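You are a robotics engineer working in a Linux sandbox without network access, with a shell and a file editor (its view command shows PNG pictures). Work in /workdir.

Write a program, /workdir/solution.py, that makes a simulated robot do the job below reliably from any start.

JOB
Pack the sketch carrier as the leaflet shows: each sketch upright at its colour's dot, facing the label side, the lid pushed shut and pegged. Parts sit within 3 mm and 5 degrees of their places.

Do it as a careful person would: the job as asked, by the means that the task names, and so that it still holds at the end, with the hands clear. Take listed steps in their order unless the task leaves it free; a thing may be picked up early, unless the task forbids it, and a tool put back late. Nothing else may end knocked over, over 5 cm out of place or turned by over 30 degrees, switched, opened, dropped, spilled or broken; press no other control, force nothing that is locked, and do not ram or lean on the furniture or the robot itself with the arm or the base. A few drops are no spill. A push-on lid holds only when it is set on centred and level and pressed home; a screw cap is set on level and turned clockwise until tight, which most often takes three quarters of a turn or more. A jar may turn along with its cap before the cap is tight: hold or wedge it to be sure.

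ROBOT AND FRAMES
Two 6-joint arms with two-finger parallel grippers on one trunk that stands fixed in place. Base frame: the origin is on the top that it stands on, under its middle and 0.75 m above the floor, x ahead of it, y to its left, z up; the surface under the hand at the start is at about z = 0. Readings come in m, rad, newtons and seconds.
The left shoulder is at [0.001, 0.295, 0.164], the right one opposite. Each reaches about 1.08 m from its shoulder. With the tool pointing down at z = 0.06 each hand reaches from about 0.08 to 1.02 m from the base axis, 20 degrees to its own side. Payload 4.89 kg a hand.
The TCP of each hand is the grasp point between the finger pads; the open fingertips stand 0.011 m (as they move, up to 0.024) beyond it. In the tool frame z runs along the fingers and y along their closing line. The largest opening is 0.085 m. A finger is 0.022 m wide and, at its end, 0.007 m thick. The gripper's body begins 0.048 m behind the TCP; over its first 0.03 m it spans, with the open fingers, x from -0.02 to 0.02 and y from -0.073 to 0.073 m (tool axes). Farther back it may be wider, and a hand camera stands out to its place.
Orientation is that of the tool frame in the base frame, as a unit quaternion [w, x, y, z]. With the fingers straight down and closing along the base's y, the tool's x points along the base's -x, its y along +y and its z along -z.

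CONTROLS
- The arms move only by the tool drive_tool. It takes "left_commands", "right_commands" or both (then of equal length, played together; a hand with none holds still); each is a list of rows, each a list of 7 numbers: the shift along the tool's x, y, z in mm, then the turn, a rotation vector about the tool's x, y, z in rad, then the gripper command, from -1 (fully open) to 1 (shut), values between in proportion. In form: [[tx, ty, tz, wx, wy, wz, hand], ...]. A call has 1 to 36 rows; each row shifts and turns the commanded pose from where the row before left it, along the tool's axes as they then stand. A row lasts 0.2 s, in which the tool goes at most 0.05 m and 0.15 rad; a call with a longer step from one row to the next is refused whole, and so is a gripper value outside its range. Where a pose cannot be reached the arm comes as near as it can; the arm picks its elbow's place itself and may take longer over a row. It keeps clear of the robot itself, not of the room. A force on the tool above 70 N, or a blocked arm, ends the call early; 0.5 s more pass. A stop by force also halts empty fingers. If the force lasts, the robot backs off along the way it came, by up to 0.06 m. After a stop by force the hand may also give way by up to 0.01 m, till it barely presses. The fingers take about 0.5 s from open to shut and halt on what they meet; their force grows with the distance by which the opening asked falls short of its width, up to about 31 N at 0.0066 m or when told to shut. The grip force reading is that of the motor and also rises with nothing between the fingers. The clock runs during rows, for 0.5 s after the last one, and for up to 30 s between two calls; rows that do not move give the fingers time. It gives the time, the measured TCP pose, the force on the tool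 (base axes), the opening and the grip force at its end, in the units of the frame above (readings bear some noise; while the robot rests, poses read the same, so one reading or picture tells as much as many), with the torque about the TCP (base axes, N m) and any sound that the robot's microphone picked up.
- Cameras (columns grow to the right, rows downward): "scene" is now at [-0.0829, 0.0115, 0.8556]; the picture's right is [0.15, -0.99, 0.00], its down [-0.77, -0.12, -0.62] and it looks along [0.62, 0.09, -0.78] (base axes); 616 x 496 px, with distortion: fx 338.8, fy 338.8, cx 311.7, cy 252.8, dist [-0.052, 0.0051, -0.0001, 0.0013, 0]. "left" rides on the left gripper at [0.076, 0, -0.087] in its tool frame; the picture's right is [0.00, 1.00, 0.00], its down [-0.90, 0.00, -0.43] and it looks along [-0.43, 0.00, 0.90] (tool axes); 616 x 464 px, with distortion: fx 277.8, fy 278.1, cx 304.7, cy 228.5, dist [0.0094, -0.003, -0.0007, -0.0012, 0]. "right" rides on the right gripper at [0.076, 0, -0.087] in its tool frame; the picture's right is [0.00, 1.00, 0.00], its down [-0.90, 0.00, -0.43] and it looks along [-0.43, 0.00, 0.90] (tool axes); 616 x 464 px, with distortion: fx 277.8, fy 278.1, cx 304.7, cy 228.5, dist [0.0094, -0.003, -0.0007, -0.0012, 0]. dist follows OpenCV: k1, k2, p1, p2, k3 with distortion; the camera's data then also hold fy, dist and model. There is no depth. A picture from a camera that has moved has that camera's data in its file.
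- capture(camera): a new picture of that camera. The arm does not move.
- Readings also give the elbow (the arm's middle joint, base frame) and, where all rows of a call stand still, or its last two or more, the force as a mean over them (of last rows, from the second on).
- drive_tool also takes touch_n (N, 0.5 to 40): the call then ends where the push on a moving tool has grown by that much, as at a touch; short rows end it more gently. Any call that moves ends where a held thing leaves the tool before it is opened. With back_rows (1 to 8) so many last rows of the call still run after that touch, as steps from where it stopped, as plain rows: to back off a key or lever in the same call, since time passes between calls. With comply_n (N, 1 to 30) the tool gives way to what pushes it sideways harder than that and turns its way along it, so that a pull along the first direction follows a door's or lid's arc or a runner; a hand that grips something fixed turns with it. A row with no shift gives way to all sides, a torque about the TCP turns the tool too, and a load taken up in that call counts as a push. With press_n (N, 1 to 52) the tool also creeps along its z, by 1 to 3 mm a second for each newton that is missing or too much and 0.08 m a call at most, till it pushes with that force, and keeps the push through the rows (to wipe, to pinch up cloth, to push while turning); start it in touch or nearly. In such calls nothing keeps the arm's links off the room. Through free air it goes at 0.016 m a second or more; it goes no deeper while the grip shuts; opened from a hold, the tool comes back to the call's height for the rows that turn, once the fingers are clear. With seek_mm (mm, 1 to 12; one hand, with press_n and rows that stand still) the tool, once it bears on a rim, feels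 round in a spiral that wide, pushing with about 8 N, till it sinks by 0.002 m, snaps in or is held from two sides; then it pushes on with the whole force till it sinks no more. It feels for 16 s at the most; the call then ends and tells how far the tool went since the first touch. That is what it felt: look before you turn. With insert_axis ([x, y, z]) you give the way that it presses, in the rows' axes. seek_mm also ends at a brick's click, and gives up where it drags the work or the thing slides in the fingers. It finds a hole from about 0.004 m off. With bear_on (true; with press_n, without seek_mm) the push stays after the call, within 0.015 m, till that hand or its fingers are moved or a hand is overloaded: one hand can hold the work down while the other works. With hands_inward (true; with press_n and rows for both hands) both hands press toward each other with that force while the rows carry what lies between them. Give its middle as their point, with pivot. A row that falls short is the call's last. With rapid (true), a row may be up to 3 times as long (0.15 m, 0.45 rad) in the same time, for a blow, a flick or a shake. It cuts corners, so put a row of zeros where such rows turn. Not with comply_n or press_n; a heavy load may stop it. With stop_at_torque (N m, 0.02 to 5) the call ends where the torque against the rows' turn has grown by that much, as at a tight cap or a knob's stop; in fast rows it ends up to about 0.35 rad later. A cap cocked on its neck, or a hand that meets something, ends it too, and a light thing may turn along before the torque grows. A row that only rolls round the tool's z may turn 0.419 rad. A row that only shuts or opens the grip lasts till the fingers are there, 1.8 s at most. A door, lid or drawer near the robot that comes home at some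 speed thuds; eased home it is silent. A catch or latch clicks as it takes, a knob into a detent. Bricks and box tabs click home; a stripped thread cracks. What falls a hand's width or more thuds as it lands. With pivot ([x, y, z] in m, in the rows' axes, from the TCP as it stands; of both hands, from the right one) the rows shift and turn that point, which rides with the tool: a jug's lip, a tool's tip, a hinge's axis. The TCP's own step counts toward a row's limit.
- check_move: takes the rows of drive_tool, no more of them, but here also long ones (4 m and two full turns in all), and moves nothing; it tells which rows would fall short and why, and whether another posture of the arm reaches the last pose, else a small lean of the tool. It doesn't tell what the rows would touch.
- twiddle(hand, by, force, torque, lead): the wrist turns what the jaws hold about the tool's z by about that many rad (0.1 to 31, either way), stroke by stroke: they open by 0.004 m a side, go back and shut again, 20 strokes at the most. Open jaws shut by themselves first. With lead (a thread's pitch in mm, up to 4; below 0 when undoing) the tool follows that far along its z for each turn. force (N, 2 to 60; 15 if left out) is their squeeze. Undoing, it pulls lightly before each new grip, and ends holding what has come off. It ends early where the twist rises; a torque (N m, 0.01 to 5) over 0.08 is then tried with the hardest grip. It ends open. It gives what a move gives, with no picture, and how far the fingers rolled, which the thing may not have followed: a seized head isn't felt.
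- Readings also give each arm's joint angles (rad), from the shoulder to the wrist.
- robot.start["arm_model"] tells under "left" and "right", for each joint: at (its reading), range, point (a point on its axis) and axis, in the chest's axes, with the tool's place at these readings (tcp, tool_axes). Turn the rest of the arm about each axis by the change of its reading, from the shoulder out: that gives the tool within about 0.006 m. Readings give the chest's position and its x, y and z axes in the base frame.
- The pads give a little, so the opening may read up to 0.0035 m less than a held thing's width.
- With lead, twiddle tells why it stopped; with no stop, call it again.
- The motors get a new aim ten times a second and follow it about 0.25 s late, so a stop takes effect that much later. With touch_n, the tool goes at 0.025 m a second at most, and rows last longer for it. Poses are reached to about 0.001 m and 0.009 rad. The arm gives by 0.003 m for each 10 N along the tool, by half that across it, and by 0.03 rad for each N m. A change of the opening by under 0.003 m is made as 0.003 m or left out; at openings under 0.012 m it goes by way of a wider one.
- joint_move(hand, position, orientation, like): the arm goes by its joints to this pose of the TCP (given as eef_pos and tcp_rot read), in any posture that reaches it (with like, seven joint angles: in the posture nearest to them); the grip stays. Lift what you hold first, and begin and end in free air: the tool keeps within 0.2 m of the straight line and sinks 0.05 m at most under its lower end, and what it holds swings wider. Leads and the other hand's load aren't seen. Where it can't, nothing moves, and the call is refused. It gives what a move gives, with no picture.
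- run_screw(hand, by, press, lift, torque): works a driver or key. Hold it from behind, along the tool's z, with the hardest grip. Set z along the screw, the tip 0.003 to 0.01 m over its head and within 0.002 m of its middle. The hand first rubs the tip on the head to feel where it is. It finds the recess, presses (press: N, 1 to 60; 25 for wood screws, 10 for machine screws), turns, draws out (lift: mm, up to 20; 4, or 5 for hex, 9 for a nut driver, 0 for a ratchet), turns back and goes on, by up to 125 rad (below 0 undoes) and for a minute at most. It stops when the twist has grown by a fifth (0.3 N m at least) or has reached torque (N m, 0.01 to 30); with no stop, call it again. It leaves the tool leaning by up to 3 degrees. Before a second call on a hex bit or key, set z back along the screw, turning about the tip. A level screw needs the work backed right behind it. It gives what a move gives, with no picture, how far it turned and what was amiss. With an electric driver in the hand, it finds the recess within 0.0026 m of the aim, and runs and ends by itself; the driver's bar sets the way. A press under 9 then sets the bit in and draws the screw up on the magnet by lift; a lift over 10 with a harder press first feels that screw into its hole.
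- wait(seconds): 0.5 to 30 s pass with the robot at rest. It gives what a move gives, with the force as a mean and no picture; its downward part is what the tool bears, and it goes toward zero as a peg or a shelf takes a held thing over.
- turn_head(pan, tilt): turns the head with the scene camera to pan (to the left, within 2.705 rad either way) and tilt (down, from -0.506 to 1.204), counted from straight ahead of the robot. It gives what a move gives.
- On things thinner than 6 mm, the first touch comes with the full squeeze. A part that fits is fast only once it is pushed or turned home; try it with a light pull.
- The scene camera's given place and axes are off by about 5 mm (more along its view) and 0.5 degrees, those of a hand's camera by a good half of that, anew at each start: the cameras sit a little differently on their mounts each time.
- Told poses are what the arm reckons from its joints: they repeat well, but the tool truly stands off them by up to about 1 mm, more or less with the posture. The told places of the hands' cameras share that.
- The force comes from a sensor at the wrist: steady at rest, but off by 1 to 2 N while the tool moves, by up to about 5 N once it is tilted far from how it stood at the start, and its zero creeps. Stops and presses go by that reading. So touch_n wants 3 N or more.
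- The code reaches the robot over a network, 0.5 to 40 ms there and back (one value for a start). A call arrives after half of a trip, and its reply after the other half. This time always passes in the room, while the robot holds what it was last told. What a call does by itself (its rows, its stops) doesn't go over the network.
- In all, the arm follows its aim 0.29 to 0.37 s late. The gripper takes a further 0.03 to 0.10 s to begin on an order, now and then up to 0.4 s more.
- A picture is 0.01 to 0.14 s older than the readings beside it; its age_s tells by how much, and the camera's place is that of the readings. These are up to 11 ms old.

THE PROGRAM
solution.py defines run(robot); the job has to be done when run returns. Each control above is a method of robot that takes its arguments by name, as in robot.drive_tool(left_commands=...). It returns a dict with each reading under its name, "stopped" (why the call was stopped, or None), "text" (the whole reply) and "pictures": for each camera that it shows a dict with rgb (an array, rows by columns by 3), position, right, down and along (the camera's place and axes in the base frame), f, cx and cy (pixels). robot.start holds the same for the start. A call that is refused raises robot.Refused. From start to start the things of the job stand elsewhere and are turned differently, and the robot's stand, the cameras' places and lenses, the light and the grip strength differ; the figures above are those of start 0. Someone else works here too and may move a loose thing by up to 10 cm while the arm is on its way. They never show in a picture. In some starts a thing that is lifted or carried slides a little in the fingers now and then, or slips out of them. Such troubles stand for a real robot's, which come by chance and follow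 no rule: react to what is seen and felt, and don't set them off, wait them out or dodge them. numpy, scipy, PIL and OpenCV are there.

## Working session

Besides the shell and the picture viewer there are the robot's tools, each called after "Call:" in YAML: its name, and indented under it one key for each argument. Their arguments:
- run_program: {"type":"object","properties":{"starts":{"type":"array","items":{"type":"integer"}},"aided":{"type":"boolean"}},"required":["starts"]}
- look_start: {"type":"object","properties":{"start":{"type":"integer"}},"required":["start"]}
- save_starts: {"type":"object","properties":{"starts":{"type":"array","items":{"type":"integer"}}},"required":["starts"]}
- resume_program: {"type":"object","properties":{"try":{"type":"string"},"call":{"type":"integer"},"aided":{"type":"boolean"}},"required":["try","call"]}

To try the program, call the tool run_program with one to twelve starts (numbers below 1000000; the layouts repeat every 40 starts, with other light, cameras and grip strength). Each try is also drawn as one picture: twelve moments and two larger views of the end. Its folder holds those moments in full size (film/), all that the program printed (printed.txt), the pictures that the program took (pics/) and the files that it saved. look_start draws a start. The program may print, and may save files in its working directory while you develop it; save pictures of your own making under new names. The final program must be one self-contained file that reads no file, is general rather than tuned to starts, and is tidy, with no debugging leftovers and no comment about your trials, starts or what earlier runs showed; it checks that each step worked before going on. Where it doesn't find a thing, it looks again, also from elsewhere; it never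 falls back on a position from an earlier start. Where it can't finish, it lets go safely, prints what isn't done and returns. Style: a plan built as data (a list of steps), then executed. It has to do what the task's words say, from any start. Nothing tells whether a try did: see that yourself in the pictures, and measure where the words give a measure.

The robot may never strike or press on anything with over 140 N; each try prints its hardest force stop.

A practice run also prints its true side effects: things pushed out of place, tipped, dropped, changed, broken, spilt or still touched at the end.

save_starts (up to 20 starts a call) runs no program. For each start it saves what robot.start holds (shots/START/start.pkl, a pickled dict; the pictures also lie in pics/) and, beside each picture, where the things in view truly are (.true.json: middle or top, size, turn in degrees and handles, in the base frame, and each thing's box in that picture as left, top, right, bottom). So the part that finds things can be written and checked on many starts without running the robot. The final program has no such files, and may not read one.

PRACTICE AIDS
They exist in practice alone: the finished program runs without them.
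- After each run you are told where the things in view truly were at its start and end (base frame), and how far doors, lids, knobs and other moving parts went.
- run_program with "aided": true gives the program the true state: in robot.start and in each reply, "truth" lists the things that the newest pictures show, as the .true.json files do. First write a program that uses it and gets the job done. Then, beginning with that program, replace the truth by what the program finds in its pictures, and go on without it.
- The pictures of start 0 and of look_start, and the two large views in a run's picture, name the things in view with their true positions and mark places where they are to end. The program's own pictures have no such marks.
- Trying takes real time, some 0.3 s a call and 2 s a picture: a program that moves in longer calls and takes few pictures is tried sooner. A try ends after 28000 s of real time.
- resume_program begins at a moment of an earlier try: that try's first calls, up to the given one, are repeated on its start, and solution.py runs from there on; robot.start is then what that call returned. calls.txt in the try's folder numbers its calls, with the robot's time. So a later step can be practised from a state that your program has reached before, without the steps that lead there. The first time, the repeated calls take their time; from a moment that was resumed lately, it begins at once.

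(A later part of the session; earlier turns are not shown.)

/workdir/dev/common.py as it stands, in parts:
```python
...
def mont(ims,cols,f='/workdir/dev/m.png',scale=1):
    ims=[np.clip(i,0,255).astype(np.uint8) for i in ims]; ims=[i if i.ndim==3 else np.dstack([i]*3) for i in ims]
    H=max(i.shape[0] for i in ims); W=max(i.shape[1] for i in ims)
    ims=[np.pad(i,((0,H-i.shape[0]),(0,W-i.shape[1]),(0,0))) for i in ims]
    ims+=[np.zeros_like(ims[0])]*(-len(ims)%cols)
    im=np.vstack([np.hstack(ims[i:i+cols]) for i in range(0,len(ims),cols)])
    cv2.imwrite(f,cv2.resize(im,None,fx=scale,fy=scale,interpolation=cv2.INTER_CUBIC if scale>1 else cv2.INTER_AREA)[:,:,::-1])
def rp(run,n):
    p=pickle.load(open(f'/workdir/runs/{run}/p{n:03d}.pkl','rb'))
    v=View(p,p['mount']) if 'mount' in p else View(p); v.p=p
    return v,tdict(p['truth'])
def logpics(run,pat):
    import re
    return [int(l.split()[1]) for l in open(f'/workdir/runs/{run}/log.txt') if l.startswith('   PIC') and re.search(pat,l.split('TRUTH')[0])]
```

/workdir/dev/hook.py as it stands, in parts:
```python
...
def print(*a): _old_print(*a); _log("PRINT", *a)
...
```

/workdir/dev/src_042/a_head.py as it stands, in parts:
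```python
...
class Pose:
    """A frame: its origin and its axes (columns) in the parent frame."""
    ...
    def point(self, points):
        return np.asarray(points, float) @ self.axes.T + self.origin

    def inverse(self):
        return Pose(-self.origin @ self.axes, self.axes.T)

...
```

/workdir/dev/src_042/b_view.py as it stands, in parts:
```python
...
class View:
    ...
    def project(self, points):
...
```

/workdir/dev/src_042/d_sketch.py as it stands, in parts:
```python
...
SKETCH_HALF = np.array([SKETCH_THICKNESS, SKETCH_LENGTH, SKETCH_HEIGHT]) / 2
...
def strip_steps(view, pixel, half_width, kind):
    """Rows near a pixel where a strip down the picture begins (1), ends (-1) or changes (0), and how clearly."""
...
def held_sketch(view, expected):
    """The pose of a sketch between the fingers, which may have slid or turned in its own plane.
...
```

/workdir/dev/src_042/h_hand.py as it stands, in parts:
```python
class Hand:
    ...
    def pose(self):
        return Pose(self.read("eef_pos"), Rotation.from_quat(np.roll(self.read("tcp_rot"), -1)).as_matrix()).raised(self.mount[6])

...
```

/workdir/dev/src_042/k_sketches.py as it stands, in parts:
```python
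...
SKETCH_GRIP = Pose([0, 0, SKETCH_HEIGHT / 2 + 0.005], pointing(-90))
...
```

```bash
cd /workdir; cat src/e_lid.py src/f_peg.py src/m_lidpeg.py
```

```text
# ---------------------------------------------------------------- finding the lid
# The lid's frame has its origin on top of the handle, x along the handle and y toward the peg hole.

HANDLE_HALF = np.array([0.026, 0.009, 0.0105])
HANDLE_HEIGHT = 0.024
LID_HALF_WIDTH, LID_FRONT, LID_BACK = 0.072, -0.0925, 0.0525
LID_SHUT = Pose([0, 0.0225, RAIL_Z + HANDLE_HEIGHT])


def handle_edges(eye):
    return box_edges(HANDLE_HALF, eye, 0.003, -UP * HANDLE_HALF[2])


def handle_colour(view):
    red, green, blue = cv2.split(logged(view.softened))
    warmth = red - green - 0.45 * (green - blue)
    return (warmth > np.median(warmth[:300]) + 0.11) & (green > blue - 0.05) & (red - green < 0.68)


def fit_handle(view, mask, guess, freedom):
    """The handle's pose near a guess, and how well the picture bears it out (0 to 1)."""
    pose, share = fit_edges(view, guess, handle_edges, freedom, (6, 4, 2.5, 1.5))
    top = view.project(pose.point(np.stack(np.meshgrid(np.linspace(-0.022, 0.022, 12), [-0.005, 0, 0.005], 0), -1)[:, :, 0]))
    return pose, share * view.sample(top, mask.astype(np.float32)).mean()


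def plate_tint(view):
    return logged(view.rgb) @ np.float32([-1, 0.6, 0.4])


def plate_evidence(view, lid):
    """How much greener the picture is inside the clear plate's outline than outside it."""
    tint = plate_tint(view)
    along = np.linspace(-0.06, 0.06, 25)
    sides = [(np.c_[along, np.full(25, y)], [0, np.sign(y)]) for y in (LID_FRONT, LID_BACK)]
    sides += [(np.c_[np.full(8, x), np.linspace(-0.086, -0.058, 8)], [np.sign(x), 0]) for x in (-LID_HALF_WIDTH, LID_HALF_WIDTH)]
    steps = []
    for points, outward in sides:
        places = points[:, None] + np.outer([-0.008, -0.006, -0.004, 0.004, 0.006, 0.008], outward)
        pixels = view.project(lid.point(np.dstack([places, np.full(places.shape[:2], -2 * HANDLE_HALF[2])])))
        values = view.sample(pixels, tint)
        steps += list((values[:, :3].mean(1) - values[:, 3:].mean(1)) * view.inside(pixels).all(1))
    return np.mean(np.clip(np.array(steps) / 0.04, -1, 1))


def find_lid(view, barred, floor=BOARD_Z):
    """The pose of the lid, if it shows lying at about the height floor, and not at a barred point."""
    mask = handle_colour(view)
    best, best_score = None, 0.0
    for outline, _ in blobs(mask, 50)[:25]:
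        middle, size, angle = cv2.minAreaRect(view.onto(outline, floor + 0.018)[:, :2].astype(np.float32))
        if not (0.042 < max(size) < 0.080 and 0.013 < min(size) < 0.042) or barred(view.onto(outline.mean(0), RIM_Z)[0]):
            continue
        guess = flat_pose(*middle, angle + 90 * (size[1] > size[0]), floor + HANDLE_HEIGHT)
        pose, share = fit_handle(view, mask, guess, [0.005, 0.005, 0, 0, 0, 0.1])
        ways = sorted(((plate_evidence(view, lid), lid) for lid in (pose, pose * flat_pose(0, 0, 180))), key=lambda way: way[0])
        evidence, lid = ways[1]
        if share > 0.3 and evidence > 0.25 and evidence > ways[0][0] + 0.2 and share + evidence > best_score:
            best, best_score = lid, share + evidence
    return best


def held_lid(view, expected):
    """The pose of the lid between the fingers, set right along its handle by the plate's edge under the camera."""
    side = np.sign(expected.inverse().point(view.pose.origin)[0])
    edge = expected * Pose([side * LID_HALF_WIDTH, -0.02, -2 * HANDLE_HALF[2]])
    tint, points = view.patch(edge, 0.009, 0.05, 0.0002, cv2.GaussianBlur(plate_tint(view), (0, 0), 1))
    steps = np.median(side * (tint[:, :-10] - tint[:, 10:]), 0)
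    across = edge.inverse().point(points[0, steps.argmax() + 5])[0]
    return expected * Pose([across, 0, 0]) if steps.max() > 0.02 else expected


def find_lid_in_groove(view, carrier):
    """The pose of the lid, if it shows anywhere along its groove."""
    mask = handle_colour(view)
    cover, points = view.patch(carrier * LID_SHUT.shifted([0, 0.06, 0]), 0.022, 0.075, 0.001, mask.astype(np.float32))
    bands = np.convolve(cover.mean(1), np.r_[[-0.5] * 4, [1] * 16, [-0.5] * 4] / 16, "same")
    guess = Pose(points[bands.argmax()].mean(0), carrier.axes)
    lid, share = fit_handle(view, mask, guess, [0.002, 0.005, 0, 0, 0, 0.01])
    return lid if share > 0.3 else None


# ---------------------------------------------------------------- finding the peg
# The peg's frame has its origin in the middle of the head, and z away from the pin.

PEG_RADIUS, PEG_LENGTH, PEG_STANDING_HEIGHT = 0.008, 0.032, 0.024
PEG_HOME = Pose([0, HOLE_Y, 0.121])
SOCKET_RADIUS = 0.0115
PEG_SURFACE = np.array([[radius * np.cos(angle), radius * np.sin(angle), z]
                        for radius, z in [(0.0061, 0.008), (0.008, 0.0053), (0.008, -0.006), (0.0022, -0.023)]
                        for angle in np.linspace(0, 2 * np.pi, 32, endpoint=False)])
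COMPASS = np.array([[np.cos(angle), np.sin(angle)] for angle in np.linspace(0, 2 * np.pi, 24, endpoint=False)]).T


def above_ground(values):
    """How far each cell of a patch lies above the level of those round it."""
    ground = cv2.medianBlur(np.clip(values * 100 + 50, 0, 255).astype(np.uint8), 81)
    return values - (ground / 100 - 0.5)


def brass_outlines(view, middle, reach):
    """The outlines, in pixels, of the peg-sized patches of brass within reach of a point."""
    step = 0.0005
    image, points = view.patch(Pose(middle), reach + 0.02, reach + 0.02, step)
    red, green, blue = cv2.split(logged(cv2.GaussianBlur(image, (0, 0), 1)))
    brassy = above_ground(2 * green - blue - red) * (red > green + 0.06)
    near_brass = cv2.dilate((brassy > 0.3).astype(np.uint8), ring(0, 15).astype(bool).astype(np.uint8), iterations=2) > 0
    glare = (above_ground(green - 4) > 0.12) & (green > np.log(222))
    for outline, _ in blobs(((brassy > 0.17) | glare) & near_brass, 300, 7):
        size = np.array(cv2.minAreaRect(outline)[1]) * step
        if 0.011 < size.min() < 0.03 and size.max() < 0.055:
            yield view.project(points[tuple(outline.astype(int).T[::-1])])


def fit_peg(sightings, guess, freedom):
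    """By how far the peg misses its outlines in some pictures, and the pose near a guess in which it fills them best."""
    def misses(values):
        surface = guess.nudged(values[:6] * freedom).point(PEG_SURFACE)
        gaps = [((view.project(surface) @ COMPASS).max(0) - (outline @ COMPASS).max(0))
                * 1000 * np.linalg.norm(guess.origin - view.pose.origin) / view.focal[0] for view, outline in sightings]
        return np.r_[np.concatenate(gaps) + values[6], 0.1 * values[:6], 2 * values[6]]

    fit = least_squares(misses, np.zeros(7), loss="soft_l1", f_scale=0.5, max_nfev=25)
    return np.sqrt(np.mean(fit.fun ** 2)) / 1000, guess.nudged(fit.x[:6] * freedom)


def fit_any_peg(sightings, floor):
    """As fit_peg, for a peg that stands on its pin, stands on its head or lies, at about the height floor.

    Two pictures also tell its height and its slope; the less likely attitudes count as worse fits.
    """
    view, outline = sightings[-1]
    middle = view.onto((outline.min(0) + outline.max(0)) / 2, floor + 0.015)[0]
    rise, lying = 0.01 * (len(sightings) > 1), [about("z", yaw) @ about("y", 90) for yaw in range(0, 360, 90)]
    guesses = [(0.0, np.eye(3), PEG_STANDING_HEIGHT, [0.01, 0.01, rise, 0, 0, 0])]
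    for free in {0, rise}:
        guesses += [(0.03 * free, about("x", 180), PEG_RADIUS, [0.01, 0.01, free, 0, 0, 0])]
        guesses += [(0.0002 + 0.03 * free, axes, PEG_RADIUS, [free, 0.01, 0.01, 0.5, 20 * free, 0]) for axes in lying]
    fits = []
    for doubt, axes, height, freedom in guesses:
        miss, pose = fit_peg(sightings, Pose(middle, axes).at_height(floor + height), np.array(freedom))
        fits.append((miss + doubt, pose))
    return min(fits, key=lambda fit: fit[0])


def find_peg(view, near, reach, floor_at):
    """The rough poses and the outlines of what could be the peg, the likeliest first.

    floor_at tells the height of what shows at a pixel of a picture.
    """
    fits = [(*fit_any_peg([(view, outline)], floor_at(view, outline.mean(0))), outline) for outline in brass_outlines(view, near, reach)]
    return [(pose, outline) for miss, pose, outline in sorted(fits, key=lambda fit: fit[0]) if miss < 0.0018]


def peg_shows(view, peg, within):
    """Whether a picture shows the peg in this pose, give or take a shift."""
    freedom = 0.01 * np.r_[np.abs(peg.axes[2]) < 0.8, 0, 0, 0]
    fits = [fit_peg([(view, outline)], peg, freedom) for outline in brass_outlines(view, peg.origin, 0.02)]
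    return any(miss < 0.0012 and np.linalg.norm(pose.origin - peg.origin) < within for miss, pose in fits)


def find_socket(view, near):
    """The middle of the top of the round wooden socket on the board, if it shows near a point; else None."""
    def mean(values, inner, outer):
        return cv2.filter2D(values, -1, ring(inner, outer))

    image, points = view.patch(Pose(near).at_height(STAND_TOP_Z), 0.07, 0.07, 0.001)
    red, _, blue = cv2.split(logged(image))
    top = mean(red, 5, 9)
    uneven = np.sqrt(np.maximum(mean(red ** 2, 5, 9) - top ** 2, 0))
    score = np.minimum(top - mean(red, 0, 2) - 3 * uneven, mean(red - blue, 5, 9))
    return next((Pose(points[tuple(place)]) for place in peaks(score, 0.45, 1)), None)


# ---------------------------------------------------------------- shutting the lid

LID_GRIP_HEIGHT = 0.005
MOUTH_Y = 0.0715
BACKSTOP = Pose([0, -0.094, 0.085], pointing(-90, 45))


def lid_grips():
    return [Pose(UP * LID_GRIP_HEIGHT, pointing(yaw)) for yaw in (0, 180)]


def lid_at(front, lift=0.0):
    """The lid in line with its groove and its front edge at that y, in the carrier's frame."""
    return Pose([0, front - LID_FRONT, LID_SHUT.origin[2] + lift])


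def lid_spots(job):
    """Rough poses of the lid: where it was seen before, then from ever more pictures."""
    for lid in itertools.chain([job.lid], (find_lid(view, job.on_carrier) for view in job.overviews())):
        if lid is not None and not job.on_carrier(lid.origin):
            yield lid


def locate_lid(job, hand):
    """The lid's pose and the grip for it; the hand ends right above that grip."""
    for lid in lid_spots(job):
        job.use(hand)
        for _ in range(4):
            grips = [grip for grip in lid_grips() if hand.reaches((lid * grip).raised(0.12), lid * grip, job.carrier * lid_at(DOT_Y, 0.1) * grip)]
            if not grips:
                break
            before, lid = lid, find_lid(hand.look_from((lid * grips[0]).raised(0.12), opening=0.04), job.on_carrier)
            if lid is None:
                break
            if np.linalg.norm(lid.origin - before.origin) < 0.008 and abs(wrapped(lid.yaw - before.yaw)) < 10:
                return lid, grips[0]
    raise Trouble("it doesn't show")


def brace_carrier(job, hand):
    """Sets open fingers behind the carrier, which would slide away from a push."""
    hand.travel(job.carrier * BACKSTOP.shifted([0, -0.02, 0]), opening=0.085)
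    hand.move(job.carrier * BACKSTOP, step=0.003, touch=4)


def unbrace_carrier(job, hand):
    hand.move(job.carrier * BACKSTOP.shifted([0, -0.03, 0.01]), step=0.015)
    hand.park()


def enter_groove(job, hand, grip):
    """Feels for the rail with the lid's front edge and slides it a little way in; gives the height found, or None."""
    def tool_at(front, lift):
        return job.carrier * lid_at(front, lift) * grip

    hand.move(tool_at(MOUTH_Y, 0.016), step=0.02)
    if not hand.move(tool_at(MOUTH_Y, -0.006), step=0.0015, touch=3):
        return None
    found = hand.pose.origin[2] - tool_at(MOUTH_Y, 0).origin[2]
    for lift in found + np.array([0.0, 0.0007, -0.0007, 0.0014]):
        hand.move(tool_at(MOUTH_Y, lift), step=0.003, still=1)
        if not hand.move(tool_at(0.04, lift), step=0.003, touch=8):
            return lift
    return None


def lid_in_groove(job, hand):
    """The lid's pose in the carrier's frame, or None if it is not in its groove."""
    for yaw in (0, 20):
        view = job.watch_carrier(hand, Pose([0, 0.04, 0.23], pointing(yaw)), opening=0.04)
        lid = find_lid_in_groove(view, job.carrier)
        if lid is not None:
            return job.carrier.inverse() * lid
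    return None


def in_line(lid):
    return lid is not None and abs(lid.origin[0]) < 0.0016


def is_shut(lid):
    return in_line(lid) and lid.origin[1] - LID_SHUT.origin[1] < 0.002


def take_lid(job, hand):
    lid, grip = locate_lid(job, hand)
    hand.take(lid * grip, 2 * HANDLE_HALF[1])
    hand.lift()
    return grip


def draw_lid_out(job, hand, lid):
    """Takes a lid that lies askew on the carrier and draws it back off the rail."""
    grip = lid_grips()[0]
    hand.take(job.carrier * lid * grip, 2 * HANDLE_HALF[1])
    hand.move(hand.aim.shifted(job.carrier.axes[:, 1] * (lid_at(0.095).origin[1] - lid.origin[1])), step=0.008)
    hand.picked_at = hand.aim.shifted(job.carrier.axes[:, 1] * 0.01).at_height(BOARD_Z + HANDLE_HEIGHT + LID_GRIP_HEIGHT)
    return grip


def slide_lid_in(job, hand, helper, grip):
    """Slides the held lid into its groove, almost to the end."""
    hover = lid_at(0.095, 0.035) * grip
    hand.travel(job.carrier * hover)
    brace_carrier(job, helper)
    for across in (0, 0.0012, -0.0012):
        view = job.watch_carrier(hand, hover)
        hand.check_grip()
        held = Pose([across, 0, 0]) * held_lid(view, hand.pose * grip.inverse()).inverse() * hand.pose
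        lift = enter_groove(job, hand, held)
        if lift is not None:
            hand.picked_at = None
            hand.move(job.carrier * LID_SHUT.shifted([0, 0.008, lift]) * held, step=0.005, touch=14)
            return hand.move(opening=0.04, still=3)
        hand.move(job.carrier * lid_at(0.095, 0.02) * grip, step=0.005)
    raise Trouble("it doesn't go into its groove")


def push_lid_home(job, hand):
    """Pushes the handle with one of the open fingers that stand round it, till the lid stops."""
    toward_rail = job.carrier.axes[:, 1]
    travel = (hand.aim.origin - (job.carrier * LID_SHUT).origin) @ toward_rail + 0.011
    if not hand.move(hand.aim.shifted(-toward_rail * (travel - 0.003)), step=0.005, touch=14):
        hand.move(hand.aim.shifted(-toward_rail * 0.015), step=0.002, touch=12)
    hand.move(hand.aim.shifted(toward_rail * 0.006), hand.aim.shifted(toward_rail * 0.006).raised(0.03), step=0.01)


def shut_lid(job):
    hand, helper = job.left, job.right
    lid = None if job.first_go("lid") else lid_in_groove(job, job.use(hand))
    if not is_shut(lid):
        if in_line(lid):
            brace_carrier(job, helper)
            hand.reach_for(job.carrier * lid * lid_grips()[0])
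        else:
            slide_lid_in(job, hand, helper, take_lid(job, hand) if lid is None else draw_lid_out(job, hand, lid))
        push_lid_home(job, hand)
        unbrace_carrier(job, helper)
        if not is_shut(lid_in_groove(job, hand)):
            raise Trouble("it isn't shut")
    job.lid = job.carrier * LID_SHUT


# ---------------------------------------------------------------- pegging the lid

PEG_DEPTH, PEG_PLAY, PEG_OPENING = 0.0175, 0.010, 0.03
PEG_SEARCH = [(0.13, -0.08, 90, 0.36), (0.13, -0.05, -90, 0.36), (0.1, -0.22, 90, 0.36), (0.0, 0.0, 90, 0.36), (0.13, 0.12, -90, 0.36),
              (-0.08, -0.15, 0, 0.4), (-0.08, 0.18, -45, 0.4), (0.05, -0.4, 90, 0.4), (0.05, 0.33, -90, 0.4), (-0.15, 0.0, 180, 0.36)]


def peg_hand(job, point):
    return job.use(job.hand_for(point - [0, 0.11, 0]))


def peg_spots(job):
    """Rough poses of the peg, from pictures of ever more of the space round the carrier."""
    for x, y, yaw, distance in PEG_SEARCH:
        point = job.carrier.origin + [x, y, 0.03]
        hand = peg_hand(job, point)
        pose = hand.vantage(point, yaw, distance, above=0.2)
        if hand.reaches(pose):
            yield from (peg for peg, _ in find_peg(hand.look_from(pose, opening=PEG_OPENING), point, 0.2, job.floor_at)[:2])


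def sight_peg(job, hand, peg):
    """The peg's pose from two close looks across each other; or None."""
    earlier = []
    for yaw in job.carrier.yaw + np.array([90, 0, 165, -90, 135, 45, -45, -135]):
        pose = hand.vantage(peg.origin, yaw, 0.26)
        line = np.linspace(peg.origin, (pose * hand.camera).origin, 20)
        blocked = peg.origin[2] < RAIL_Z and any(job.on_carrier(point) and point[2] < RIM_Z + 0.02 for point in line)
        if blocked or any(not 70 < abs(wrapped(yaw - before)) < 140 for before, _ in earlier) or not hand.reaches(pose):
            continue
        view = hand.look_from(pose, opening=PEG_OPENING)
        job.socket = find_socket(view, peg.origin) or job.socket
        for peg, outline in find_peg(view, peg.origin, 0.14, job.floor_at)[:1]:
            for _, sighting in earlier:
                miss, fitted = fit_any_peg([sighting, (view, outline)], job.floor_at(view, outline.mean(0)))
                if miss < 0.0013:
                    return fitted
            earlier = [(yaw, (view, outline))]
    return None


def points_away(held):
    """Whether a peg held like this can go into its hole: its pin points away from the hand."""
    return held.axes[2, 2] < -0.6


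def peg_holds(job, peg):
    """Upright frames on the peg, and its width along their y: across its head and, if it lies, from end to end."""
    if abs(peg.axes[2, 2]) > 0.9:
        return [(flat_pose(0, 0, job.carrier.yaw + yaw).shifted(peg.origin), 2 * PEG_RADIUS) for yaw in range(-135, 181, 45)]
    ends = [(flat_pose(0, 0, heading(peg.axes[:, 2]) + yaw).shifted(peg.point(-UP * PEG_RADIUS)), PEG_LENGTH) for yaw in (90, -90)]
    return ends + [(Pose(peg.origin, about("z", heading(peg.axes[:, 2]) + yaw) @ about("x", roll)), 2 * PEG_RADIUS)
                   for yaw in (0, 180) for roll in (0, 15, -15)]


def peg_grasps(job, peg):
    """Grasps on the peg that keep the gripper off what it rests on and off the things round it."""
    obstacles, floor = obstacle_points(job, None, peg.origin), peg.point(PEG_SURFACE)[:, 2].min()
    for (frame, width), tilt, shift in itertools.product(peg_holds(job, peg), (0, 12, -12, 24, -24, 45, -45), (0, 0.0035, -0.0035, 0.007, -0.007)):
        grasp, opening = frame * Pose(np.zeros(3), pointing(0, tilt)) * Pose([shift, 0, -PEG_DEPTH]), width + PEG_PLAY
        short = max(0, *((lowest_gripper_z(grasp, gap) - floor - 0.0007) / grasp.axes[2, 2] for gap in (width, opening)))
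        grasp = grasp.backed(short)
        room = min(0.012, *(clearance(obstacles, grasp.backed(back), opening) for back in (0, 0.05, 0.1)))
        if short < 0.004 and room > -0.002:
            held = grasp.inverse() * peg
            awkward = short + 0.5 * abs(shift) + 0.0003 * abs(tilt - 1) + 0.000005 * abs(wrapped(frame.yaw - 90)) + 0.1 * width
            yield Pinch(room + 10 * min(room - 0.003, 0) + 0.028 * points_away(held) - awkward - drawback(job, grasp), grasp, opening, held)


def peg_bed(job, hand, grasp):
    """A pose in which the hand lays the held peg beside the carrier, head outward, or lets it topple if its pin is up; or None."""
    obstacles, pitch = obstacle_points(job, None, job.carrier.origin), -120 if grasp.held.axes[2, 2] > 0.6 else 90
    for aside, turn in itertools.product((0.14 * hand.outward, 0.19, -0.18), (0, 20, -20)):
        place = job.carrier.origin + [-0.015, aside, BOARD_Z + PEG_RADIUS]
        lying = Pose(place, about("z", 90 * np.sign(aside) + turn) @ about("y", pitch))
        pose = min((lying * flat_pose(0, 0, roll) * grasp.held.inverse() for roll in range(0, 360, 3)), key=lambda pose: pose.axes[2, 2])
        if pose.axes[2, 2] > -0.6:
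            break
        if clearance(obstacles, pose, grasp.opening) > 0.003 and hand.reaches(pose):
            return pose
    return None


def peg_grasp(job, hand, peg):
    """The best grasp from which the peg can go into its hole, or be laid down for such a grasp; or None."""
    for grasp in best_first(peg_grasps(job, peg), 100):
        if hand.reaches(grasp.pose.backed(0.1), grasp.pose) and (points_away(grasp.held) or peg_bed(job, hand, grasp) is not None):
            return grasp
    return None


def locate_peg(job):
    """A hand that stands ready to take the peg, and its grasp."""
    for peg in peg_spots(job):
        for _ in range(3):
            hand = peg_hand(job, peg.origin)
            peg = sight_peg(job, hand, peg)
            grasp = None if peg is None else peg_grasp(job, hand, peg)
            if grasp is None:
                break
            if peg_shows(hand.look_from(grasp.pose.backed(0.1), grasp.pose, opening=grasp.opening), peg, 0.004):
                return hand, grasp
    raise Trouble("it doesn't show where it can be taken")


def lay_peg_down(job, hand, grasp):
    bed = peg_bed(job, hand, grasp)
    if bed is None:
        raise Trouble("it can't be laid down")
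    hand.travel(bed.raised(0.015))
    hand.move(bed.raised(-0.003), step=0.002, touch=3)
    hand.release(grasp.opening, 0.03)


def take_peg(job):
    """Gives the hand that has the peg, and the peg's pose in its frame."""
    for _ in range(3):
        hand, grasp = locate_peg(job)
        job.tried.append(grasp.pose)
        hand.take(grasp.pose, grasp.opening - PEG_PLAY)
        job.tried.pop()
        hand.lift()
        if points_away(grasp.held):
            return hand, grasp.held
        lay_peg_down(job, hand, grasp)
    raise Trouble("it can't be turned upright")


def peg_seat(job, hand, held):
    """A pose of the hand in which the held peg is home and the gripper is clear of the carrier."""
    obstacles = np.r_[carrier_points(job), handle_points(job.carrier * LID_SHUT)]
    tilt = np.degrees(np.arctan2(held.axes[0, 2], -held.axes[2, 2]))
    turns = [pointing(yaw, tilt) for yaw in (90, -90, 0, 45, -45, 135, -135, 180)]
    seats = [job.carrier * Pose(PEG_HOME.origin - axes @ held.origin, axes) for axes in turns]
    for seat in sorted(seats, key=lambda seat: round(drawback(job, seat), 3)):
        if clearance(obstacles, seat.raised(0.01), PEG_OPENING) > 0.003 and hand.reaches(seat.raised(0.05), seat):
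            return seat
    raise Trouble("the hand cannot bring it to its hole")


def insert_peg(job, hand, held):
    """Lowers the peg till it goes into the hole."""
    job.watch_carrier(hand, Pose([0, 0.075, 0.215], pointing(90)))
    seat = peg_seat(job, hand, held)
    hand.travel(seat.raised(0.05), seat)
    tries = [radius * np.array([np.sin(angle), -np.cos(angle), 0]) for radius, count in [(0, 1), (0.0017, 6), (0.0033, 10)]
             for angle in np.linspace(0, 2 * np.pi, count, endpoint=False)]
    for offset in tries:
        hand.check_grip()
        goal = seat.shifted(offset)
        hand.move(goal.raised(0.03), step=0.015, still=1)
        hand.move(goal.raised(-0.003), step=0.002, touch=9)
        if hand.pose.origin[2] < goal.origin[2] + 0.0125:
            return hand.release(PEG_OPENING, 0.03)
        hand.move(goal.raised(0.03), step=0.01)
    raise Trouble("it doesn't go into its hole")


def peg_is_home(job, hand):
    view = job.watch_carrier(hand, Pose([0, 0.06, 0.21], pointing(90)))
    return peg_shows(view, job.carrier * PEG_HOME, 0.003)


def peg_lid(job):
    if job.first_go("peg") or not peg_is_home(job, job.use(job.right)):
        hand, held = take_peg(job)
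        insert_peg(job, hand, held)
        if not peg_is_home(job, hand):
            raise Trouble("it isn't in its hole")
```

```bash
cd /workdir; cat dev/lg.py; cat dev/hook.py; for r in 043_start88 044_start88; do echo == $r; cat runs/$r/printed.txt | head; grep -n "PIC" runs/$r/log.txt | cut -c1-150 | sed -n 18,40p; done
```

```text
import sys,re
# lg.py run [pattern]: condensed log
pat=sys.argv[2] if len(sys.argv)>2 else r'DROP|PRINT|RESULT pack|  sight_fallen|  inspect_held|JOINT|PINCH|drag_free.*TOUCH'
for i,l in enumerate(open(f'/workdir/runs/{sys.argv[1]}/log.txt')):
    if re.search(pat,l): print(i,re.sub(r' +',' ',l.rstrip())[:230])


# ======== dev hook
import pickle, sys, traceback
np.set_printoptions(suppress=True, precision=1, linewidth=250)
_LOG = open("log.txt", "w")
_N = [0]; _T = {}
_old_print = print
def _log(*a): _old_print(*a, file=_LOG, flush=True)
def print(*a): _old_print(*a); _log("PRINT", *a)
def _short(n): return n.replace(' sea sketch','').replace('sketch carrier ','').replace('sketch ','').replace('sliding ','').replace('locking ','')
def _who():
    names = [f.name for f in traceback.extract_stack()[:-2]]
    return "/".join([n for n in names[names.index("carry_out") + 1:] if n not in ("travel", "look_from", "_move", "<genexpr>", "new", "take_fallen", "carry_out", "pack_sketch", "take_sketch", "look", "use", "capture")][-3:]) if "carry_out" in names else ""
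def _pp(p): return f"{p.origin*1000} y{p.yaw:.1f} t{np.degrees(np.arcsin(p.axes[2,0])):.1f},{np.degrees(np.arcsin(p.axes[2,1])):.1f}" if p is not None else None
_old_move = Hand.move
def _move(self, *goals, **k):
    try:
        return _old_move(self, *goals, **k)
    finally:
        r = self.reply; g = goals[-1] if goals else self.aim
        st = (r["stopped"] or "")
        st = "TOUCH" if "as much as was asked" in st else st[:90]
        _log(f"{r['clock']:6.1f} {self.side[0]} {_who()} {g.origin*1000} e{(self.pose.origin-g.origin)*1000} r{np.degrees(turn_of(self.pose.axes@g.axes.T))} F{self.read('ft_force')} gap{self.gap*1000:.1f} {st} {r.get('heard') or ''}")
Hand.move = _move
class _Spy:
    def __init__(self, robot): self.r = robot; self.start = robot.start; self.Refused = robot.Refused; self.job = None
    def __getattr__(self, n): return getattr(self.r, n)
    def check_move(self, **k):
        r = self.r.check_move(**k)
        if "fall short" in r["text"]: _log("      CHECK", _who(), r["text"][:150])
        return r
    def joint_move(self, **k):
        _log("      JOINT_MOVE"); return self.r.joint_move(**k)
    def capture(self, camera):
        r = self.r.capture(camera=camera); p = dict(r["pictures"][camera]); _N[0] += 1
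        p["rgb"] = np.array(p["rgb"]); p["truth"] = r.get("truth")
        if camera != "scene":
            h = getattr(self.job, camera); p["mount"] = h.mount; p["tcp"] = (h.pose.origin, h.pose.axes)
        pickle.dump(p, open(f"p{_N[0]:03d}.pkl", "wb"))
        now = {_short(t["name"]): t for t in p["truth"] or []}
        changed = [f"{n} {np.array(t['centre'])*1000} y{t.get('yaw')} t{t.get('tilt')}" for n, t in now.items() if n in list(COLOURS) + ["lid", "peg", "carrier", "leaflet"] and (n not in _T or (_T[n]["centre"], _T[n].get("yaw"), _T[n].get("tilt")) != (t["centre"], t.get("yaw"), t.get("tilt")))]
        _T.update(now)
        _log(f"   PIC {_N[0]} {camera} {_who()} TRUTH", "; ".join(changed))
        return r
def _wrap(name, show):
    old = globals()[name]
    def new(*a, **k):
        r = old(*a, **k); _log("     ", name, show(r, *a)); return r
    globals()[name] = new
_wrap("fit_carrier", lambda r, v, d: f"{len(d)} {_pp(r)}")
_wrap("find_sketch", lambda r, *a: _pp(r))
_wrap("find_fallen", lambda r, *a: f"{r[1]:.2f} {_pp(r[0])} " + (f"n{r[0].axes[:,0]*100} top{r[0].axes[:,2]*100}" if r[0] else ""))
_wrap("sight_fallen", lambda r, *a: _pp(r))
_wrap("inspect_held", lambda r, j, h, n, g: f"{r.origin*1000} top{r.axes[:,2]*100} guess {g.origin*1000} {g.axes[:,2]*100}")
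_wrap("held_sketch", lambda r, v, e: f"{_pp(r)} d{(r.origin-e.origin)*1000}")
_wrap("find_lid", lambda r, *a: _pp(r))
_wrap("find_lid_in_groove", lambda r, v, c: r and _pp(c.inverse() * r))
_wrap("find_peg", lambda r, *a: [f"{p.origin*1000} a{p.axes[:,2]*100}" for p, _ in r])
_wrap("peg_shows", lambda r, *a: r)
_wrap("sight_peg", lambda r, *a: r and f"{r.origin*1000} a{r.axes[:,2]*100}")
_wrap("locate_peg", lambda r, *a: f"{r[0].side} merit {r[1].merit*1000:.1f} open {r[1].opening*1000:.0f} axis {r[1].held.axes[:,2]*100} held {r[1].held.origin*1000} back {-r[1].pose.axes[:,2]*100}")
_wrap("edge_shows", lambda r, *a: r)
_wrap("spot_sketch", lambda r, v, n: n + " " + " | ".join(str(p*1000) for p in r))
_wrap("fit_mount", lambda r, *a: f"{r[0]*1000} {_pp(r[1])} {r[2]:.2f}")
_old_init = Job.__init__
def _init(self, robot): _old_init(self, robot); robot.job = self
Job.__init__ = _init
_old_carry = carry_out
def carry_out(job, step):
    _log("=====", step.what); return _old_carry(job, step)
_old_run = run
def run(robot):
    _old_run(_Spy(robot))
_wrap("held_lid", lambda r, v, e: f"d{(e.inverse()*r).origin*1000}")
_oe = edge_shows
def edge_shows(view, sketch):
    image = view.patch(sketch * Pose([0, 0.015, SKETCH_HALF[2]]), 0.006, 0.035, 0.0005)[0]
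    left, middle, right = (image[:, first:first + 9] for first in (0, 8, 16))
    contrast = np.linalg.norm(middle - np.linspace(left, right, 21), axis=3).min(0)
    _log("      edge contrast %.0f" % np.percentile(contrast.max(1), 20)); return _oe(view, sketch)
_oc2 = close_on
def close_on(job, hand, pinch):
    _log("      PINCH", hand.side, f"merit {pinch.merit*1000:.1f} open {pinch.opening*1000:.1f} back {-pinch.pose.axes[:,2]*100}"); return _oc2(job, hand, pinch)
_wrap("sight_in_carrier", lambda r, j, n: f"{r[1]:.2f} {(r[0].origin)*1000} n{r[0].axes[:,0]*100} top{r[0].axes[:,2]*100}")
== 043_start88
The carrier is packed, shut and pegged.
53:   PIC 18 right take_standing/locate_standing/sight_standing TRUTH 
56:   PIC 19 right take_standing/locate_standing TRUTH 
63:   PIC 20 right insert_sketch/watch_carrier TRUTH 
70:   PIC 21 right insert_sketch/watch_carrier TRUTH 
77:   PIC 22 right insert_sketch/watch_carrier TRUTH 
84:   PIC 23 right insert_sketch/watch_carrier TRUTH 
91:   PIC 24 right insert_sketch/watch_carrier TRUTH 
98:   PIC 25 right insert_sketch/watch_carrier TRUTH 
105:   PIC 26 right insert_sketch/watch_carrier TRUTH 
118:   PIC 27 right sketch_is_packed/watch_carrier TRUTH 
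123:   PIC 28 scene sketch_spots/pictures/scene TRUTH 
126:   PIC 29 scene sketch_spots/pictures/scene TRUTH 
129:   PIC 30 left sketch_spots/pictures/overviews TRUTH 
132:   PIC 31 left take_standing/locate_standing/sight_standing TRUTH 
135:   PIC 32 left take_standing/locate_standing TRUTH 
142:   PIC 33 left insert_sketch/watch_carrier TRUTH 
155:   PIC 34 left sketch_is_packed/watch_carrier TRUTH 
160:   PIC 35 scene sketch_spots/pictures/scene TRUTH 
164:   PIC 36 right take_standing/locate_standing/sight_standing TRUTH 
167:   PIC 37 right take_standing/locate_standing TRUTH 
174:   PIC 38 right insert_sketch/watch_carrier TRUTH 
187:   PIC 39 right sketch_is_packed/watch_carrier TRUTH 
192:   PIC 40 scene sketch_spots/pictures/scene TRUTH 
== 044_start88
pack the yellow sketch: it doesn't show
pack the yellow sketch: it doesn't show
pack the yellow sketch: it doesn't show
pack the yellow sketch: it doesn't show
pack the yellow sketch: it doesn't show
The carrier is packed, shut and pegged.
76:   PIC 18 right take_standing/locate_standing/sight_standing TRUTH leaflet [188. -64. 133.] y88.0 t0
80:   PIC 19 right take_standing/locate_standing TRUTH 
94:   PIC 20 right insert_sketch/watch_carrier TRUTH pink [ 516. -110.  189.] y90.0 t0; leaflet [197. -68. 133.] y91.0 t0
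117:   PIC 21 right sketch_is_packed/watch_carrier TRUTH pink [ 517. -100.   62.] y90.0 t0; carrier [466. -94.  65.] y90.0 t0
122:   PIC 22 scene sketch_spots/pictures/scene TRUTH 
126:   PIC 23 scene sketch_spots/pictures/scene TRUTH 
130:   PIC 24 left sketch_spots/pictures/overviews TRUTH 
136:   PIC 25 right sketch_spots/pictures/overviews TRUTH 
142:   PIC 26 left sketch_spots/pictures/overviews TRUTH 
148:   PIC 27 right sketch_spots/pictures/overviews TRUTH 
155:   PIC 28 left sketch_is_packed/watch_carrier TRUTH 
159:   PIC 29 scene sketch_spots/pictures/scene TRUTH 
163:   PIC 30 scene sketch_spots/pictures/scene TRUTH 
167:   PIC 31 left sketch_spots/pictures/overviews TRUTH 
173:   PIC 32 right sketch_spots/pictures/overviews TRUTH 
179:   PIC 33 left sketch_spots/pictures/overviews TRUTH 
185:   PIC 34 right sketch_spots/pictures/overviews TRUTH 
192:   PIC 35 left sketch_is_packed/watch_carrier TRUTH 
196:   PIC 36 scene sketch_spots/pictures/scene TRUTH 
200:   PIC 37 scene sketch_spots/pictures/scene TRUTH 
204:   PIC 38 left sketch_spots/pictures/overviews TRUTH 
210:   PIC 39 right sketch_spots/pictures/overviews TRUTH 
216:   PIC 40 left sketch_spots/pictures/overviews TRUTH 
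```

```bash
cd /workdir; sed -n 50,120p runs/043_start88/log.txt | cut -c1-190; for r in runs/04[34]_* runs/036_*; do echo $r $(grep -c "PIC.*insert_sketch/watch" $r/log.txt); done
```

```text
      find_sketch None
  55.9 l locate_standing/sight_standing/park [360. 340. 380.] e[-0.4  0.1 -0.8] r[-0.1  0.1 -0. ] F[ 0.3  0.1 -0.2] gap15.2  
  59.0 r take_standing/locate_standing/sight_standing [ 422.2 -346.8  210. ] e[-0.1  0.2  0.7] r[-0.2 -0.1 -0. ] F[-0.1 -0.3  0. ] gap14.7  
   PIC 18 right take_standing/locate_standing/sight_standing TRUTH 
      find_sketch [ 511.9 -320.    56. ] y-179.9 t1.3,-0.0
  61.8 r take_standing/locate_standing [ 611.9 -350.   210. ] e[ 0.2  0.3 -0.6] r[-0.2 -0.1 -0. ] F[ 0.1 -0.2  1. ] gap14.7  
   PIC 19 right take_standing/locate_standing TRUTH 
  63.7 r take_standing [ 512.6 -320.   166. ] e[-0.1  0.5  0. ] r[ 0.3  0.2 -0.1] F[-0.2 -0.7  0.6] gap40.0  
  64.6 r take_standing/take/reach_for [ 512.6 -320.   131. ] e[0.1 0.4 0. ] r[ 0.3  0.2 -0.1] F[-0.8 -0.2  0.8] gap40.0  
  66.5 r take_standing/take/reach_for [ 512.6 -320.   106. ] e[-0.2  0.1 -0.2] r[-0.   0.2  0.3] F[-0.4 -0.4  1.2] gap40.0  
  68.3 r take_standing/take [ 512.6 -320.   106. ] e[-0.6  0.1 -0.2] r[0.1 0.4 0. ] F[-2.1 -0.6  1.2] gap3.3  
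  70.2 r take_standing/lift [ 512.6 -320.   240. ] e[-0.7  0.3 -0.2] r[-0.   0.2  0.3] F[-0.1  0.1 -0.5] gap2.9  
  72.7 r insert_sketch/watch_carrier [ 515.6 -109.8  240. ] e[-0.9  0.3 -0.6] r[-0.   0.2  0.2] F[-0.8 -0.8  0.2] gap2.9  
   PIC 20 right insert_sketch/watch_carrier TRUTH 
      fit_carrier 6 [465.3 -93.8   0. ] y0.3 t0.0,0.0
      held_sketch [ 514.6 -109.3  199.1] y0.4 t-0.2,-0.3 d[0.  0.2 9.7]
  73.8 r insert_sketch/lower_into_slot [515.3 -97.5 217.3] e[-0.4  0.1 -0.1] r[-0.1 -0.2  0.2] F[-0.2 -0.1 -0.2] gap2.9  
  75.8 r insert_sketch/lower_into_slot [515.3 -97.5 200.8] e[0.1 0.  3.7] r[ 0.  -0.3  0.2] F[-0.5  0.   0.5] gap2.9 TOUCH 
  77.0 r insert_sketch [515.4 -97.5 240. ] e[-0.2 -0.3  0.1] r[0. 0. 0.] F[-0.6  0.4 -0.3] gap2.9  
  78.3 r insert_sketch/watch_carrier [ 515.4 -110.1  240. ] e[-0.1 -0.1 -0.2] r[-0.1  0.2  0.2] F[ 0.  -0.3 -0.5] gap2.9  
   PIC 21 right insert_sketch/watch_carrier TRUTH 
      fit_carrier 6 [465.5 -93.5   0. ] y0.2 t0.0,0.0
      held_sketch [ 515.1 -109.9  199.6] y0.4 t-0.2,-0.4 d[0.  0.4 9.9]
  79.5 r insert_sketch/lower_into_slot [515.5 -96.4 217.2] e[ 0.   0.3 -0.4] r[-0.2  0.2 -0.1] F[ 0.  -0.3  0.2] gap2.9  
  81.4 r insert_sketch/lower_into_slot [515.5 -96.4 200.7] e[0.  0.2 3.8] r[ 0.   0.3 -0.3] F[0.3 0.2 0.7] gap2.9 TOUCH 
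  82.7 r insert_sketch [515.5 -96.2 240. ] e[0.  0.1 0.2] r[-0.2  0.   0. ] F[-0.8 -0.4 -1.3] gap2.9  
  83.9 r insert_sketch/watch_carrier [ 515.5 -109.8  240. ] e[-0.3  0.1 -0.1] r[-0.2 -0.1  0.1] F[-0.7 -0.1 -0.6] gap2.9  
   PIC 22 right insert_sketch/watch_carrier TRUTH 
      fit_carrier 6 [465.5 -93.6   0. ] y0.2 t0.0,0.0
      held_sketch [ 515.3 -109.4  200. ] y0.3 t0.1,-0.4 d[-0.   0.5 10.1]
  85.1 r insert_sketch/lower_into_slot [515.5 -98.4 216.9] e[-0.2  0.3  0.2] r[ 0.1 -0.1  0.2] F[ 0.3 -0.7 -0.2] gap2.9  
  87.0 r insert_sketch/lower_into_slot [515.5 -98.4 200.4] e[-0.2  0.3  4.1] r[ 0.1 -0.1  0.1] F[-0.3  0.2  1.1] gap2.9 TOUCH 
  88.2 r insert_sketch [515.3 -98.1 240. ] e[-0.1 -0.2  0.2] r[0. 0. 0.] F[-0.3  0.1 -0.4] gap2.9  
  89.5 r insert_sketch/watch_carrier [ 515.5 -109.9  240. ] e[-0.5  0.6 -0.1] r[-0.3 -0.   0.2] F[ 0.1  0.1 -0.1] gap2.9  
   PIC 23 right insert_sketch/watch_carrier TRUTH 
      fit_carrier 6 [465.4 -93.6   0. ] y0.2 t0.0,0.0
      held_sketch [ 515.  -109.1  199.9] y0.4 t-0.0,-0.3 d[-0.   0.5 10. ]
  90.7 r insert_sketch/lower_into_slot [516.4 -97.3 217. ] e[ 0.3 -0.1 -0.2] r[-0.3 -0.   0.2] F[-0.9 -0.1  0.2] gap2.9  
  92.5 r insert_sketch/lower_into_slot [516.4 -97.3 200.5] e[ 0.3 -0.7  4. ] r[-0.3 -0.   0.1] F[-0.8 -0.9  0.8] gap2.9 TOUCH 
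  93.8 r insert_sketch [516.7 -98.  240. ] e[-0.1  0.4 -0. ] r[0.  0.  0.1] F[-0.1 -0.3 -1.2] gap2.9  
  95.1 r insert_sketch/watch_carrier [ 515.4 -109.9  240. ] e[-0.   0.8 -0. ] r[0.2 0.  0.2] F[-0.6  0.  -0.6] gap2.9  
   PIC 24 right insert_sketch/watch_carrier TRUTH 
      fit_carrier 6 [465.3 -93.6   0. ] y0.2 t0.0,0.0
      held_sketch [ 515.4 -108.8  200.2] y0.4 t0.0,0.2 d[-0.   0.2 10.3]
  96.2 r insert_sketch/lower_into_slot [514.3 -97.1 216.7] e[-0.3  0.2 -0.3] r[ 0.3 -0.1  0.2] F[ 0.  -0.5  0.3] gap2.9  
  98.1 r insert_sketch/lower_into_slot [514.3 -97.1 200.2] e[0.1 0.1 3.9] r[ 0.3 -0.1  0.2] F[-0.1 -0.5  1. ] gap2.9 TOUCH 
  99.4 r insert_sketch [514.4 -97.  240. ] e[-0.6  0.   0.1] r[0. 0. 0.] F[ 0.2 -0.5 -0.5] gap2.9  
 100.7 r insert_sketch/watch_carrier [ 515.4 -109.9  240. ] e[-0.4  0.7  0.2] r[-0.3 -0.  -0.3] F[-0.3  0.   0.3] gap2.9  
   PIC 25 right insert_sketch/watch_carrier TRUTH 
      fit_carrier 6 [465.4 -93.7   0. ] y0.2 t0.0,0.0
      held_sketch [ 515.  -109.1  199.9] y-0.1 t0.0,-0.2 d[0.  0.4 9.7]
 101.8 r insert_sketch/lower_into_slot [515.5 -95.2 217.3] e[0.4 0.3 0. ] r[-0.2 -0.  -0.3] F[-1.1 -0.5  0.1] gap2.9  
 103.7 r insert_sketch/lower_into_slot [515.5 -95.2 200.8] e[0.  0.5 4. ] r[-0.  -0.  -0.3] F[-0.2 -0.4  0.9] gap2.9 TOUCH 
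 104.9 r insert_sketch [515.5 -94.7 240. ] e[-0.1 -0.1  0.2] r[-0.2  0.  -0. ] F[ 0.1 -0.2 -0.8] gap2.9  
 106.2 r insert_sketch/watch_carrier [ 515.5 -110.   240. ] e[ 0.7 -0.   0.3] r[-0.3 -0.   0.2] F[-0.3  0.7  0. ] gap2.9  
   PIC 26 right insert_sketch/watch_carrier TRUTH 
      fit_carrier 6 [465.2 -93.6   0. ] y0.2 t0.0,0.0
      held_sketch [ 516.2 -109.9  200.2] y0.4 t-0.0,-0.3 d[-0.   0.4  9.9]
 107.3 r insert_sketch/lower_into_slot [515.2 -99.2 217.1] e[-0.   0.2  0.1] r[ 0.2 -0.1  0.1] F[-0.6  0.   0.1] gap2.9  
 109.2 r insert_sketch/lower_into_slot [515.2 -99.2 200.6] e[-0.1 -0.1 -0.3] r[ 0.2 -0.1  0.1] F[0.  0.  0.2] gap2.9  
 110.5 r insert_sketch/lower_into_slot [ 515.2 -102.2  200.6] e[-0.5  0.6 -0.8] r[ 0.4 -0.1  0.1] F[-0.8  2.1  0.9] gap2.9  
 113.2 r insert_sketch/lower_into_slot [ 515.2 -102.2  181.1] e[0.6 0.4 0. ] r[ 0.1 -0.1 -0.1] F[0.4 0.  1.1] gap2.9  
 116.8 r insert_sketch/lower_into_slot [ 515.2 -102.2  110.1] e[0.3 0.7 1.9] r[-0.2 -0.  -0.1] F[ 0.1 -0.5  3.3] gap2.9  
 117.9 r insert_sketch/lower_into_slot [ 515.2 -102.2   98.1] e[ 0.4  0.7 13.9] r[-0.3 -0.1 -0.1] F[ 0.6 -0.2  1.9] gap2.9 TOUCH 
 119.4 r insert_sketch/release [ 514.4 -101.5  112. ] e[-0.  -0.2 -0.3] r[0. 0. 0.] F[ 0.  -0.1  0.4] gap7.9  
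 120.9 r insert_sketch/release [ 514.3 -101.3  152. ] e[-0.1 -0.2 -0.2] r[0. 0. 0.] F[ 0.4 -0.3 -0.5] gap7.9  
 121.7 r  [ 514.3 -101.4  171.9] e[-0.5 -0.4 -0.4] r[ 0.1  0.1 -0. ] F[ 0.4  0.6 -0.5] gap60.5  
 123.8 r sketch_is_packed/watch_carrier [460.2 -93.6 240. ] e[ 0.2 -0.7  0.2] r[ 0.5  0.2 -0.1] F[-0.4  0.2  0.1] gap60.5  
   PIC 27 right sketch_is_packed/watch_carrier TRUTH 
      fit_carrier 6 [467.2 -95.1   0. ] y0.3 t0.0,0.0
      edge contrast 102
runs/043_start80 5
runs/043_start81 6
runs/043_start82 6
runs/043_start83 6
runs/043_start84 6
runs/043_start85 6
runs/043_start86 6
runs/043_start87 6
runs/043_start88 12
runs/043_start89 6
runs/043_start90 6
runs/043_start91 6
runs/044_start80 7
runs/044_start84 6
runs/044_start88 6
runs/044_start91 6
runs/036_start39 6
runs/036_start41 6
runs/036_start44 6
runs/036_start47 6
runs/036_start49 6
runs/036_start53 6
runs/036_start61 6
runs/036_start62 6
runs/036_start63 6
runs/036_start64 6
runs/036_start70 6
runs/036_start78 6
```

```bash
cd /workdir/dev; cat > t88.py <<'E'
from lab import *
ims=[]
for run,n in [('043_start88',20),('044_start88',20),('043_start88',38),('043_start89',None)]:
    if n is None: n=logpics(run,'insert_sketch')[0]
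    v,T=rp(run,n); tcp=Pose(*v.p['tcp']); e=tcp*SKETCH_GRIP.inverse()
    side = np.sign(e.inverse().point(v.pose.origin)[1])
    corners = SKETCH_HALF * [[0, side, -1], [0, side, 1], [0, -side, 1]]
    px=v.project(e.point(corners)); print(run,px.round(1).tolist())
    for c in zip(px,(4,7,4),(1,0,-1)): print('   ',[(round(float(r-c[0][1]),1),round(float(s),2)) for r,s in strip_steps(v,*c)])
    print((held_sketch(v,e).origin-e.origin)*1000)
    im=v.rgb.copy()
    for p in px: cv2.line(im,(int(p[0])+12,int(p[1])),(int(p[0])+25,int(p[1])),(255,0,0))
    ims.append(im[:,230:390])
mont(ims,4,scale=2)
E
python3 t88.py; grep -h held_sketch ../runs/04[34]_*/log.txt ../runs/036*/log.txt | sed 's/.* d\[//; s/\]//' | awk '{printf "%s/%s ", $2,$3}'
```

```text
043_start88 [[305.3, 122.2], [305.5, 144.3], [305.3, 388.0]]
    [(1.2, 0.91), (-18.5, 0.36), (-14.5, 0.12), (8.7, 0.09)]
    [(-21.2, 1.08), (3.0, 0.78), (-7.0, 0.22), (-2.8, 0.22)]
    [(18.0, 0.46), (-0.5, 0.08), (27.0, 0.07), (1.8, 0.07)]
[0.03 0.22 9.73]
044_start88 [[306.4, 122.6], [307.4, 146.3], [305.6, 387.9]]
    [(0.5, 0.91), (-19.2, 0.4), (-9.5, 0.1), (-12.2, 0.1)]
    [(-23.2, 1.16), (1.0, 0.75), (29.5, 0.32), (-7.5, 0.25)]
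    [(18.2, 0.37), (-0.8, 0.11), (26.5, 0.1), (22.5, 0.07)]
[-0.   -0.38 -0.63]
043_start88 [[305.0, 122.4], [305.2, 144.6], [305.0, 387.9]]
    [(0.2, 0.58), (-17.0, 0.5), (-28.2, 0.38), (26.0, 0.23)]
    [(3.5, 0.95), (-22.0, 0.81), (-17.0, 0.16), (-11.5, 0.14)]
    [(18.0, 0.44), (0.8, 0.18), (22.2, 0.09), (30.5, 0.06)]
[ 0.01 -0.55  0.32]
043_start89 [[304.8, 119.5], [305.4, 142.4], [306.2, 391.6]]
    [(1.2, 0.42), (-18.2, 0.17), (-11.0, 0.1), (25.0, 0.09)]
    [(-21.8, 0.55), (1.8, 0.42), (30.2, 0.13), (-14.2, 0.12)]
    [(27.0, 1.07), (2.2, 0.1), (-13.0, 0.06), (-30.5, 0.04)]
[ 0.   -0.55  0.75]
-0.2/-0.4 -0.1/0.3 -1./0.4 0.1/0.3 0.2/-0.1 -0.3/0.6 -0.7/0.9 -0.5/-0.1 -0.1/0.8 0.2/0.4 0.3/0.6 0.8/-2.8 -0./0.6 -0.6/0.3 -0.9/-0.3 -1.7/-0.9 0.2/1.1 -0.1/0.5 0.1/1. 0.3/0.2 -0./-0.3 -0.2/0.5 0.4/0.6 0.7/0.7 0.6/0.9 0.3/0.8 0.6/0.8 0.6/0.3 -0.2/0.4 -0.8/0.4 0.1/0.2 -0.5/0.4 0.5/0.5 -0.6/-0.3 0.3/1. 0.1/0.9 0.5/0.7 -0.2/0.6 0.8/0.7 0.1/0.4 0.7/0.8 -1.1/0.2 -0.2/0.7 -0.2/0.7 -1./-0.3 -0.7/0.2 -1./0.4 0.2/9.7 0.4/9.9 0.5/10.1 0.5/10. 0.2/10.3 0.4/9.7 0.4/9.9 -0.9/-0.3 -0.6/0.3 -0.9/0.1 -0./0.5 -1.1/-0.1 -0.6/0.7 0.2/-4.3 0.1/1. -0.3/-0. 0.3/0.5 0.4/3.2 -0.3/0.5 0.1/-2.9 0.8/1. -0.1/0.1 0.2/-1.4 -0.1/1.3 0.8/-0. -0.2/0.4 0.3/0.8 -1.6/-0.3 -0.2/0.1 -1./0.5 0.7/0.7 -0.5/1.2 0.6/0.9 -1.2/-0.6 0./0.3 0.3/-2.8 -0.4/0.4 -0.7/0.6 0.4/0.2 -0.4/1.1 0.5/-0.4 -0.1/0.1 0.9/0.5 -0.4/-0.6 -0.3/0.8 0.2/0.1 -0.7/0.3 0./0. 0.1/0.2 -0.3/0.4 -0.6/0.4 0.4/1.1 -1./-0.8 0.1/0.4 -0.5/-0.2 -0.2/-0.4 0.1/1.1 -0.1/0.1 -0.3/-5.3 -1.1/0.1 0.2/1.8 -0.2/0.5 0.2/-0.1 0.5/0.4 -0.8/0. 0.5/-0.2 0.2/0.4 -1.1/0.2 0.3/1.1 -0.9/0.5 -0.7/0.3 -0.5/0.5 -1./1. 0.1/0.7 0.6/0.2 -0.2/0.9 -0.4/-0.1 -0.5/0.3 -0.2/0.6 -0.5/0.9 -0.1/0.7 -0.3/0.7 0.1/0.1 -0.2/-0.3 0.6/0.1 -0.2/-3.6 0.3/0.8 -1./-0.2 0.1/1. -0.7/0.2 0.1/2. -0.3/-0.2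 -0.3/0.3 0.2/-0.2 -0.8/0.5 1.1/0.5 -0.2/0.4 0.7/-0.2 0.1/0.3 1./0.6 0.9/-0.2 0.9/0.3 0.2/-0.2 -0.2/-0.1 -0.1/-0.2 0.5/0.1 0.1/-0.2 0.1/0.3 -0.5/1. 0.4/-3.2 -0.3/0.1 -0.4/0.9 -0.6/-0. 0.1/0.6 0.6/0.7 -1.3/-0.3 -0.9/0.5 -0.9/0.5 -0.3/1.1 -0.5/-1.8 -0.7/0.1 -0./-0.2 0./-0.7 0.1/-1. 0.1/-0.2 0.3/0.6 -0.1/0.2 
```

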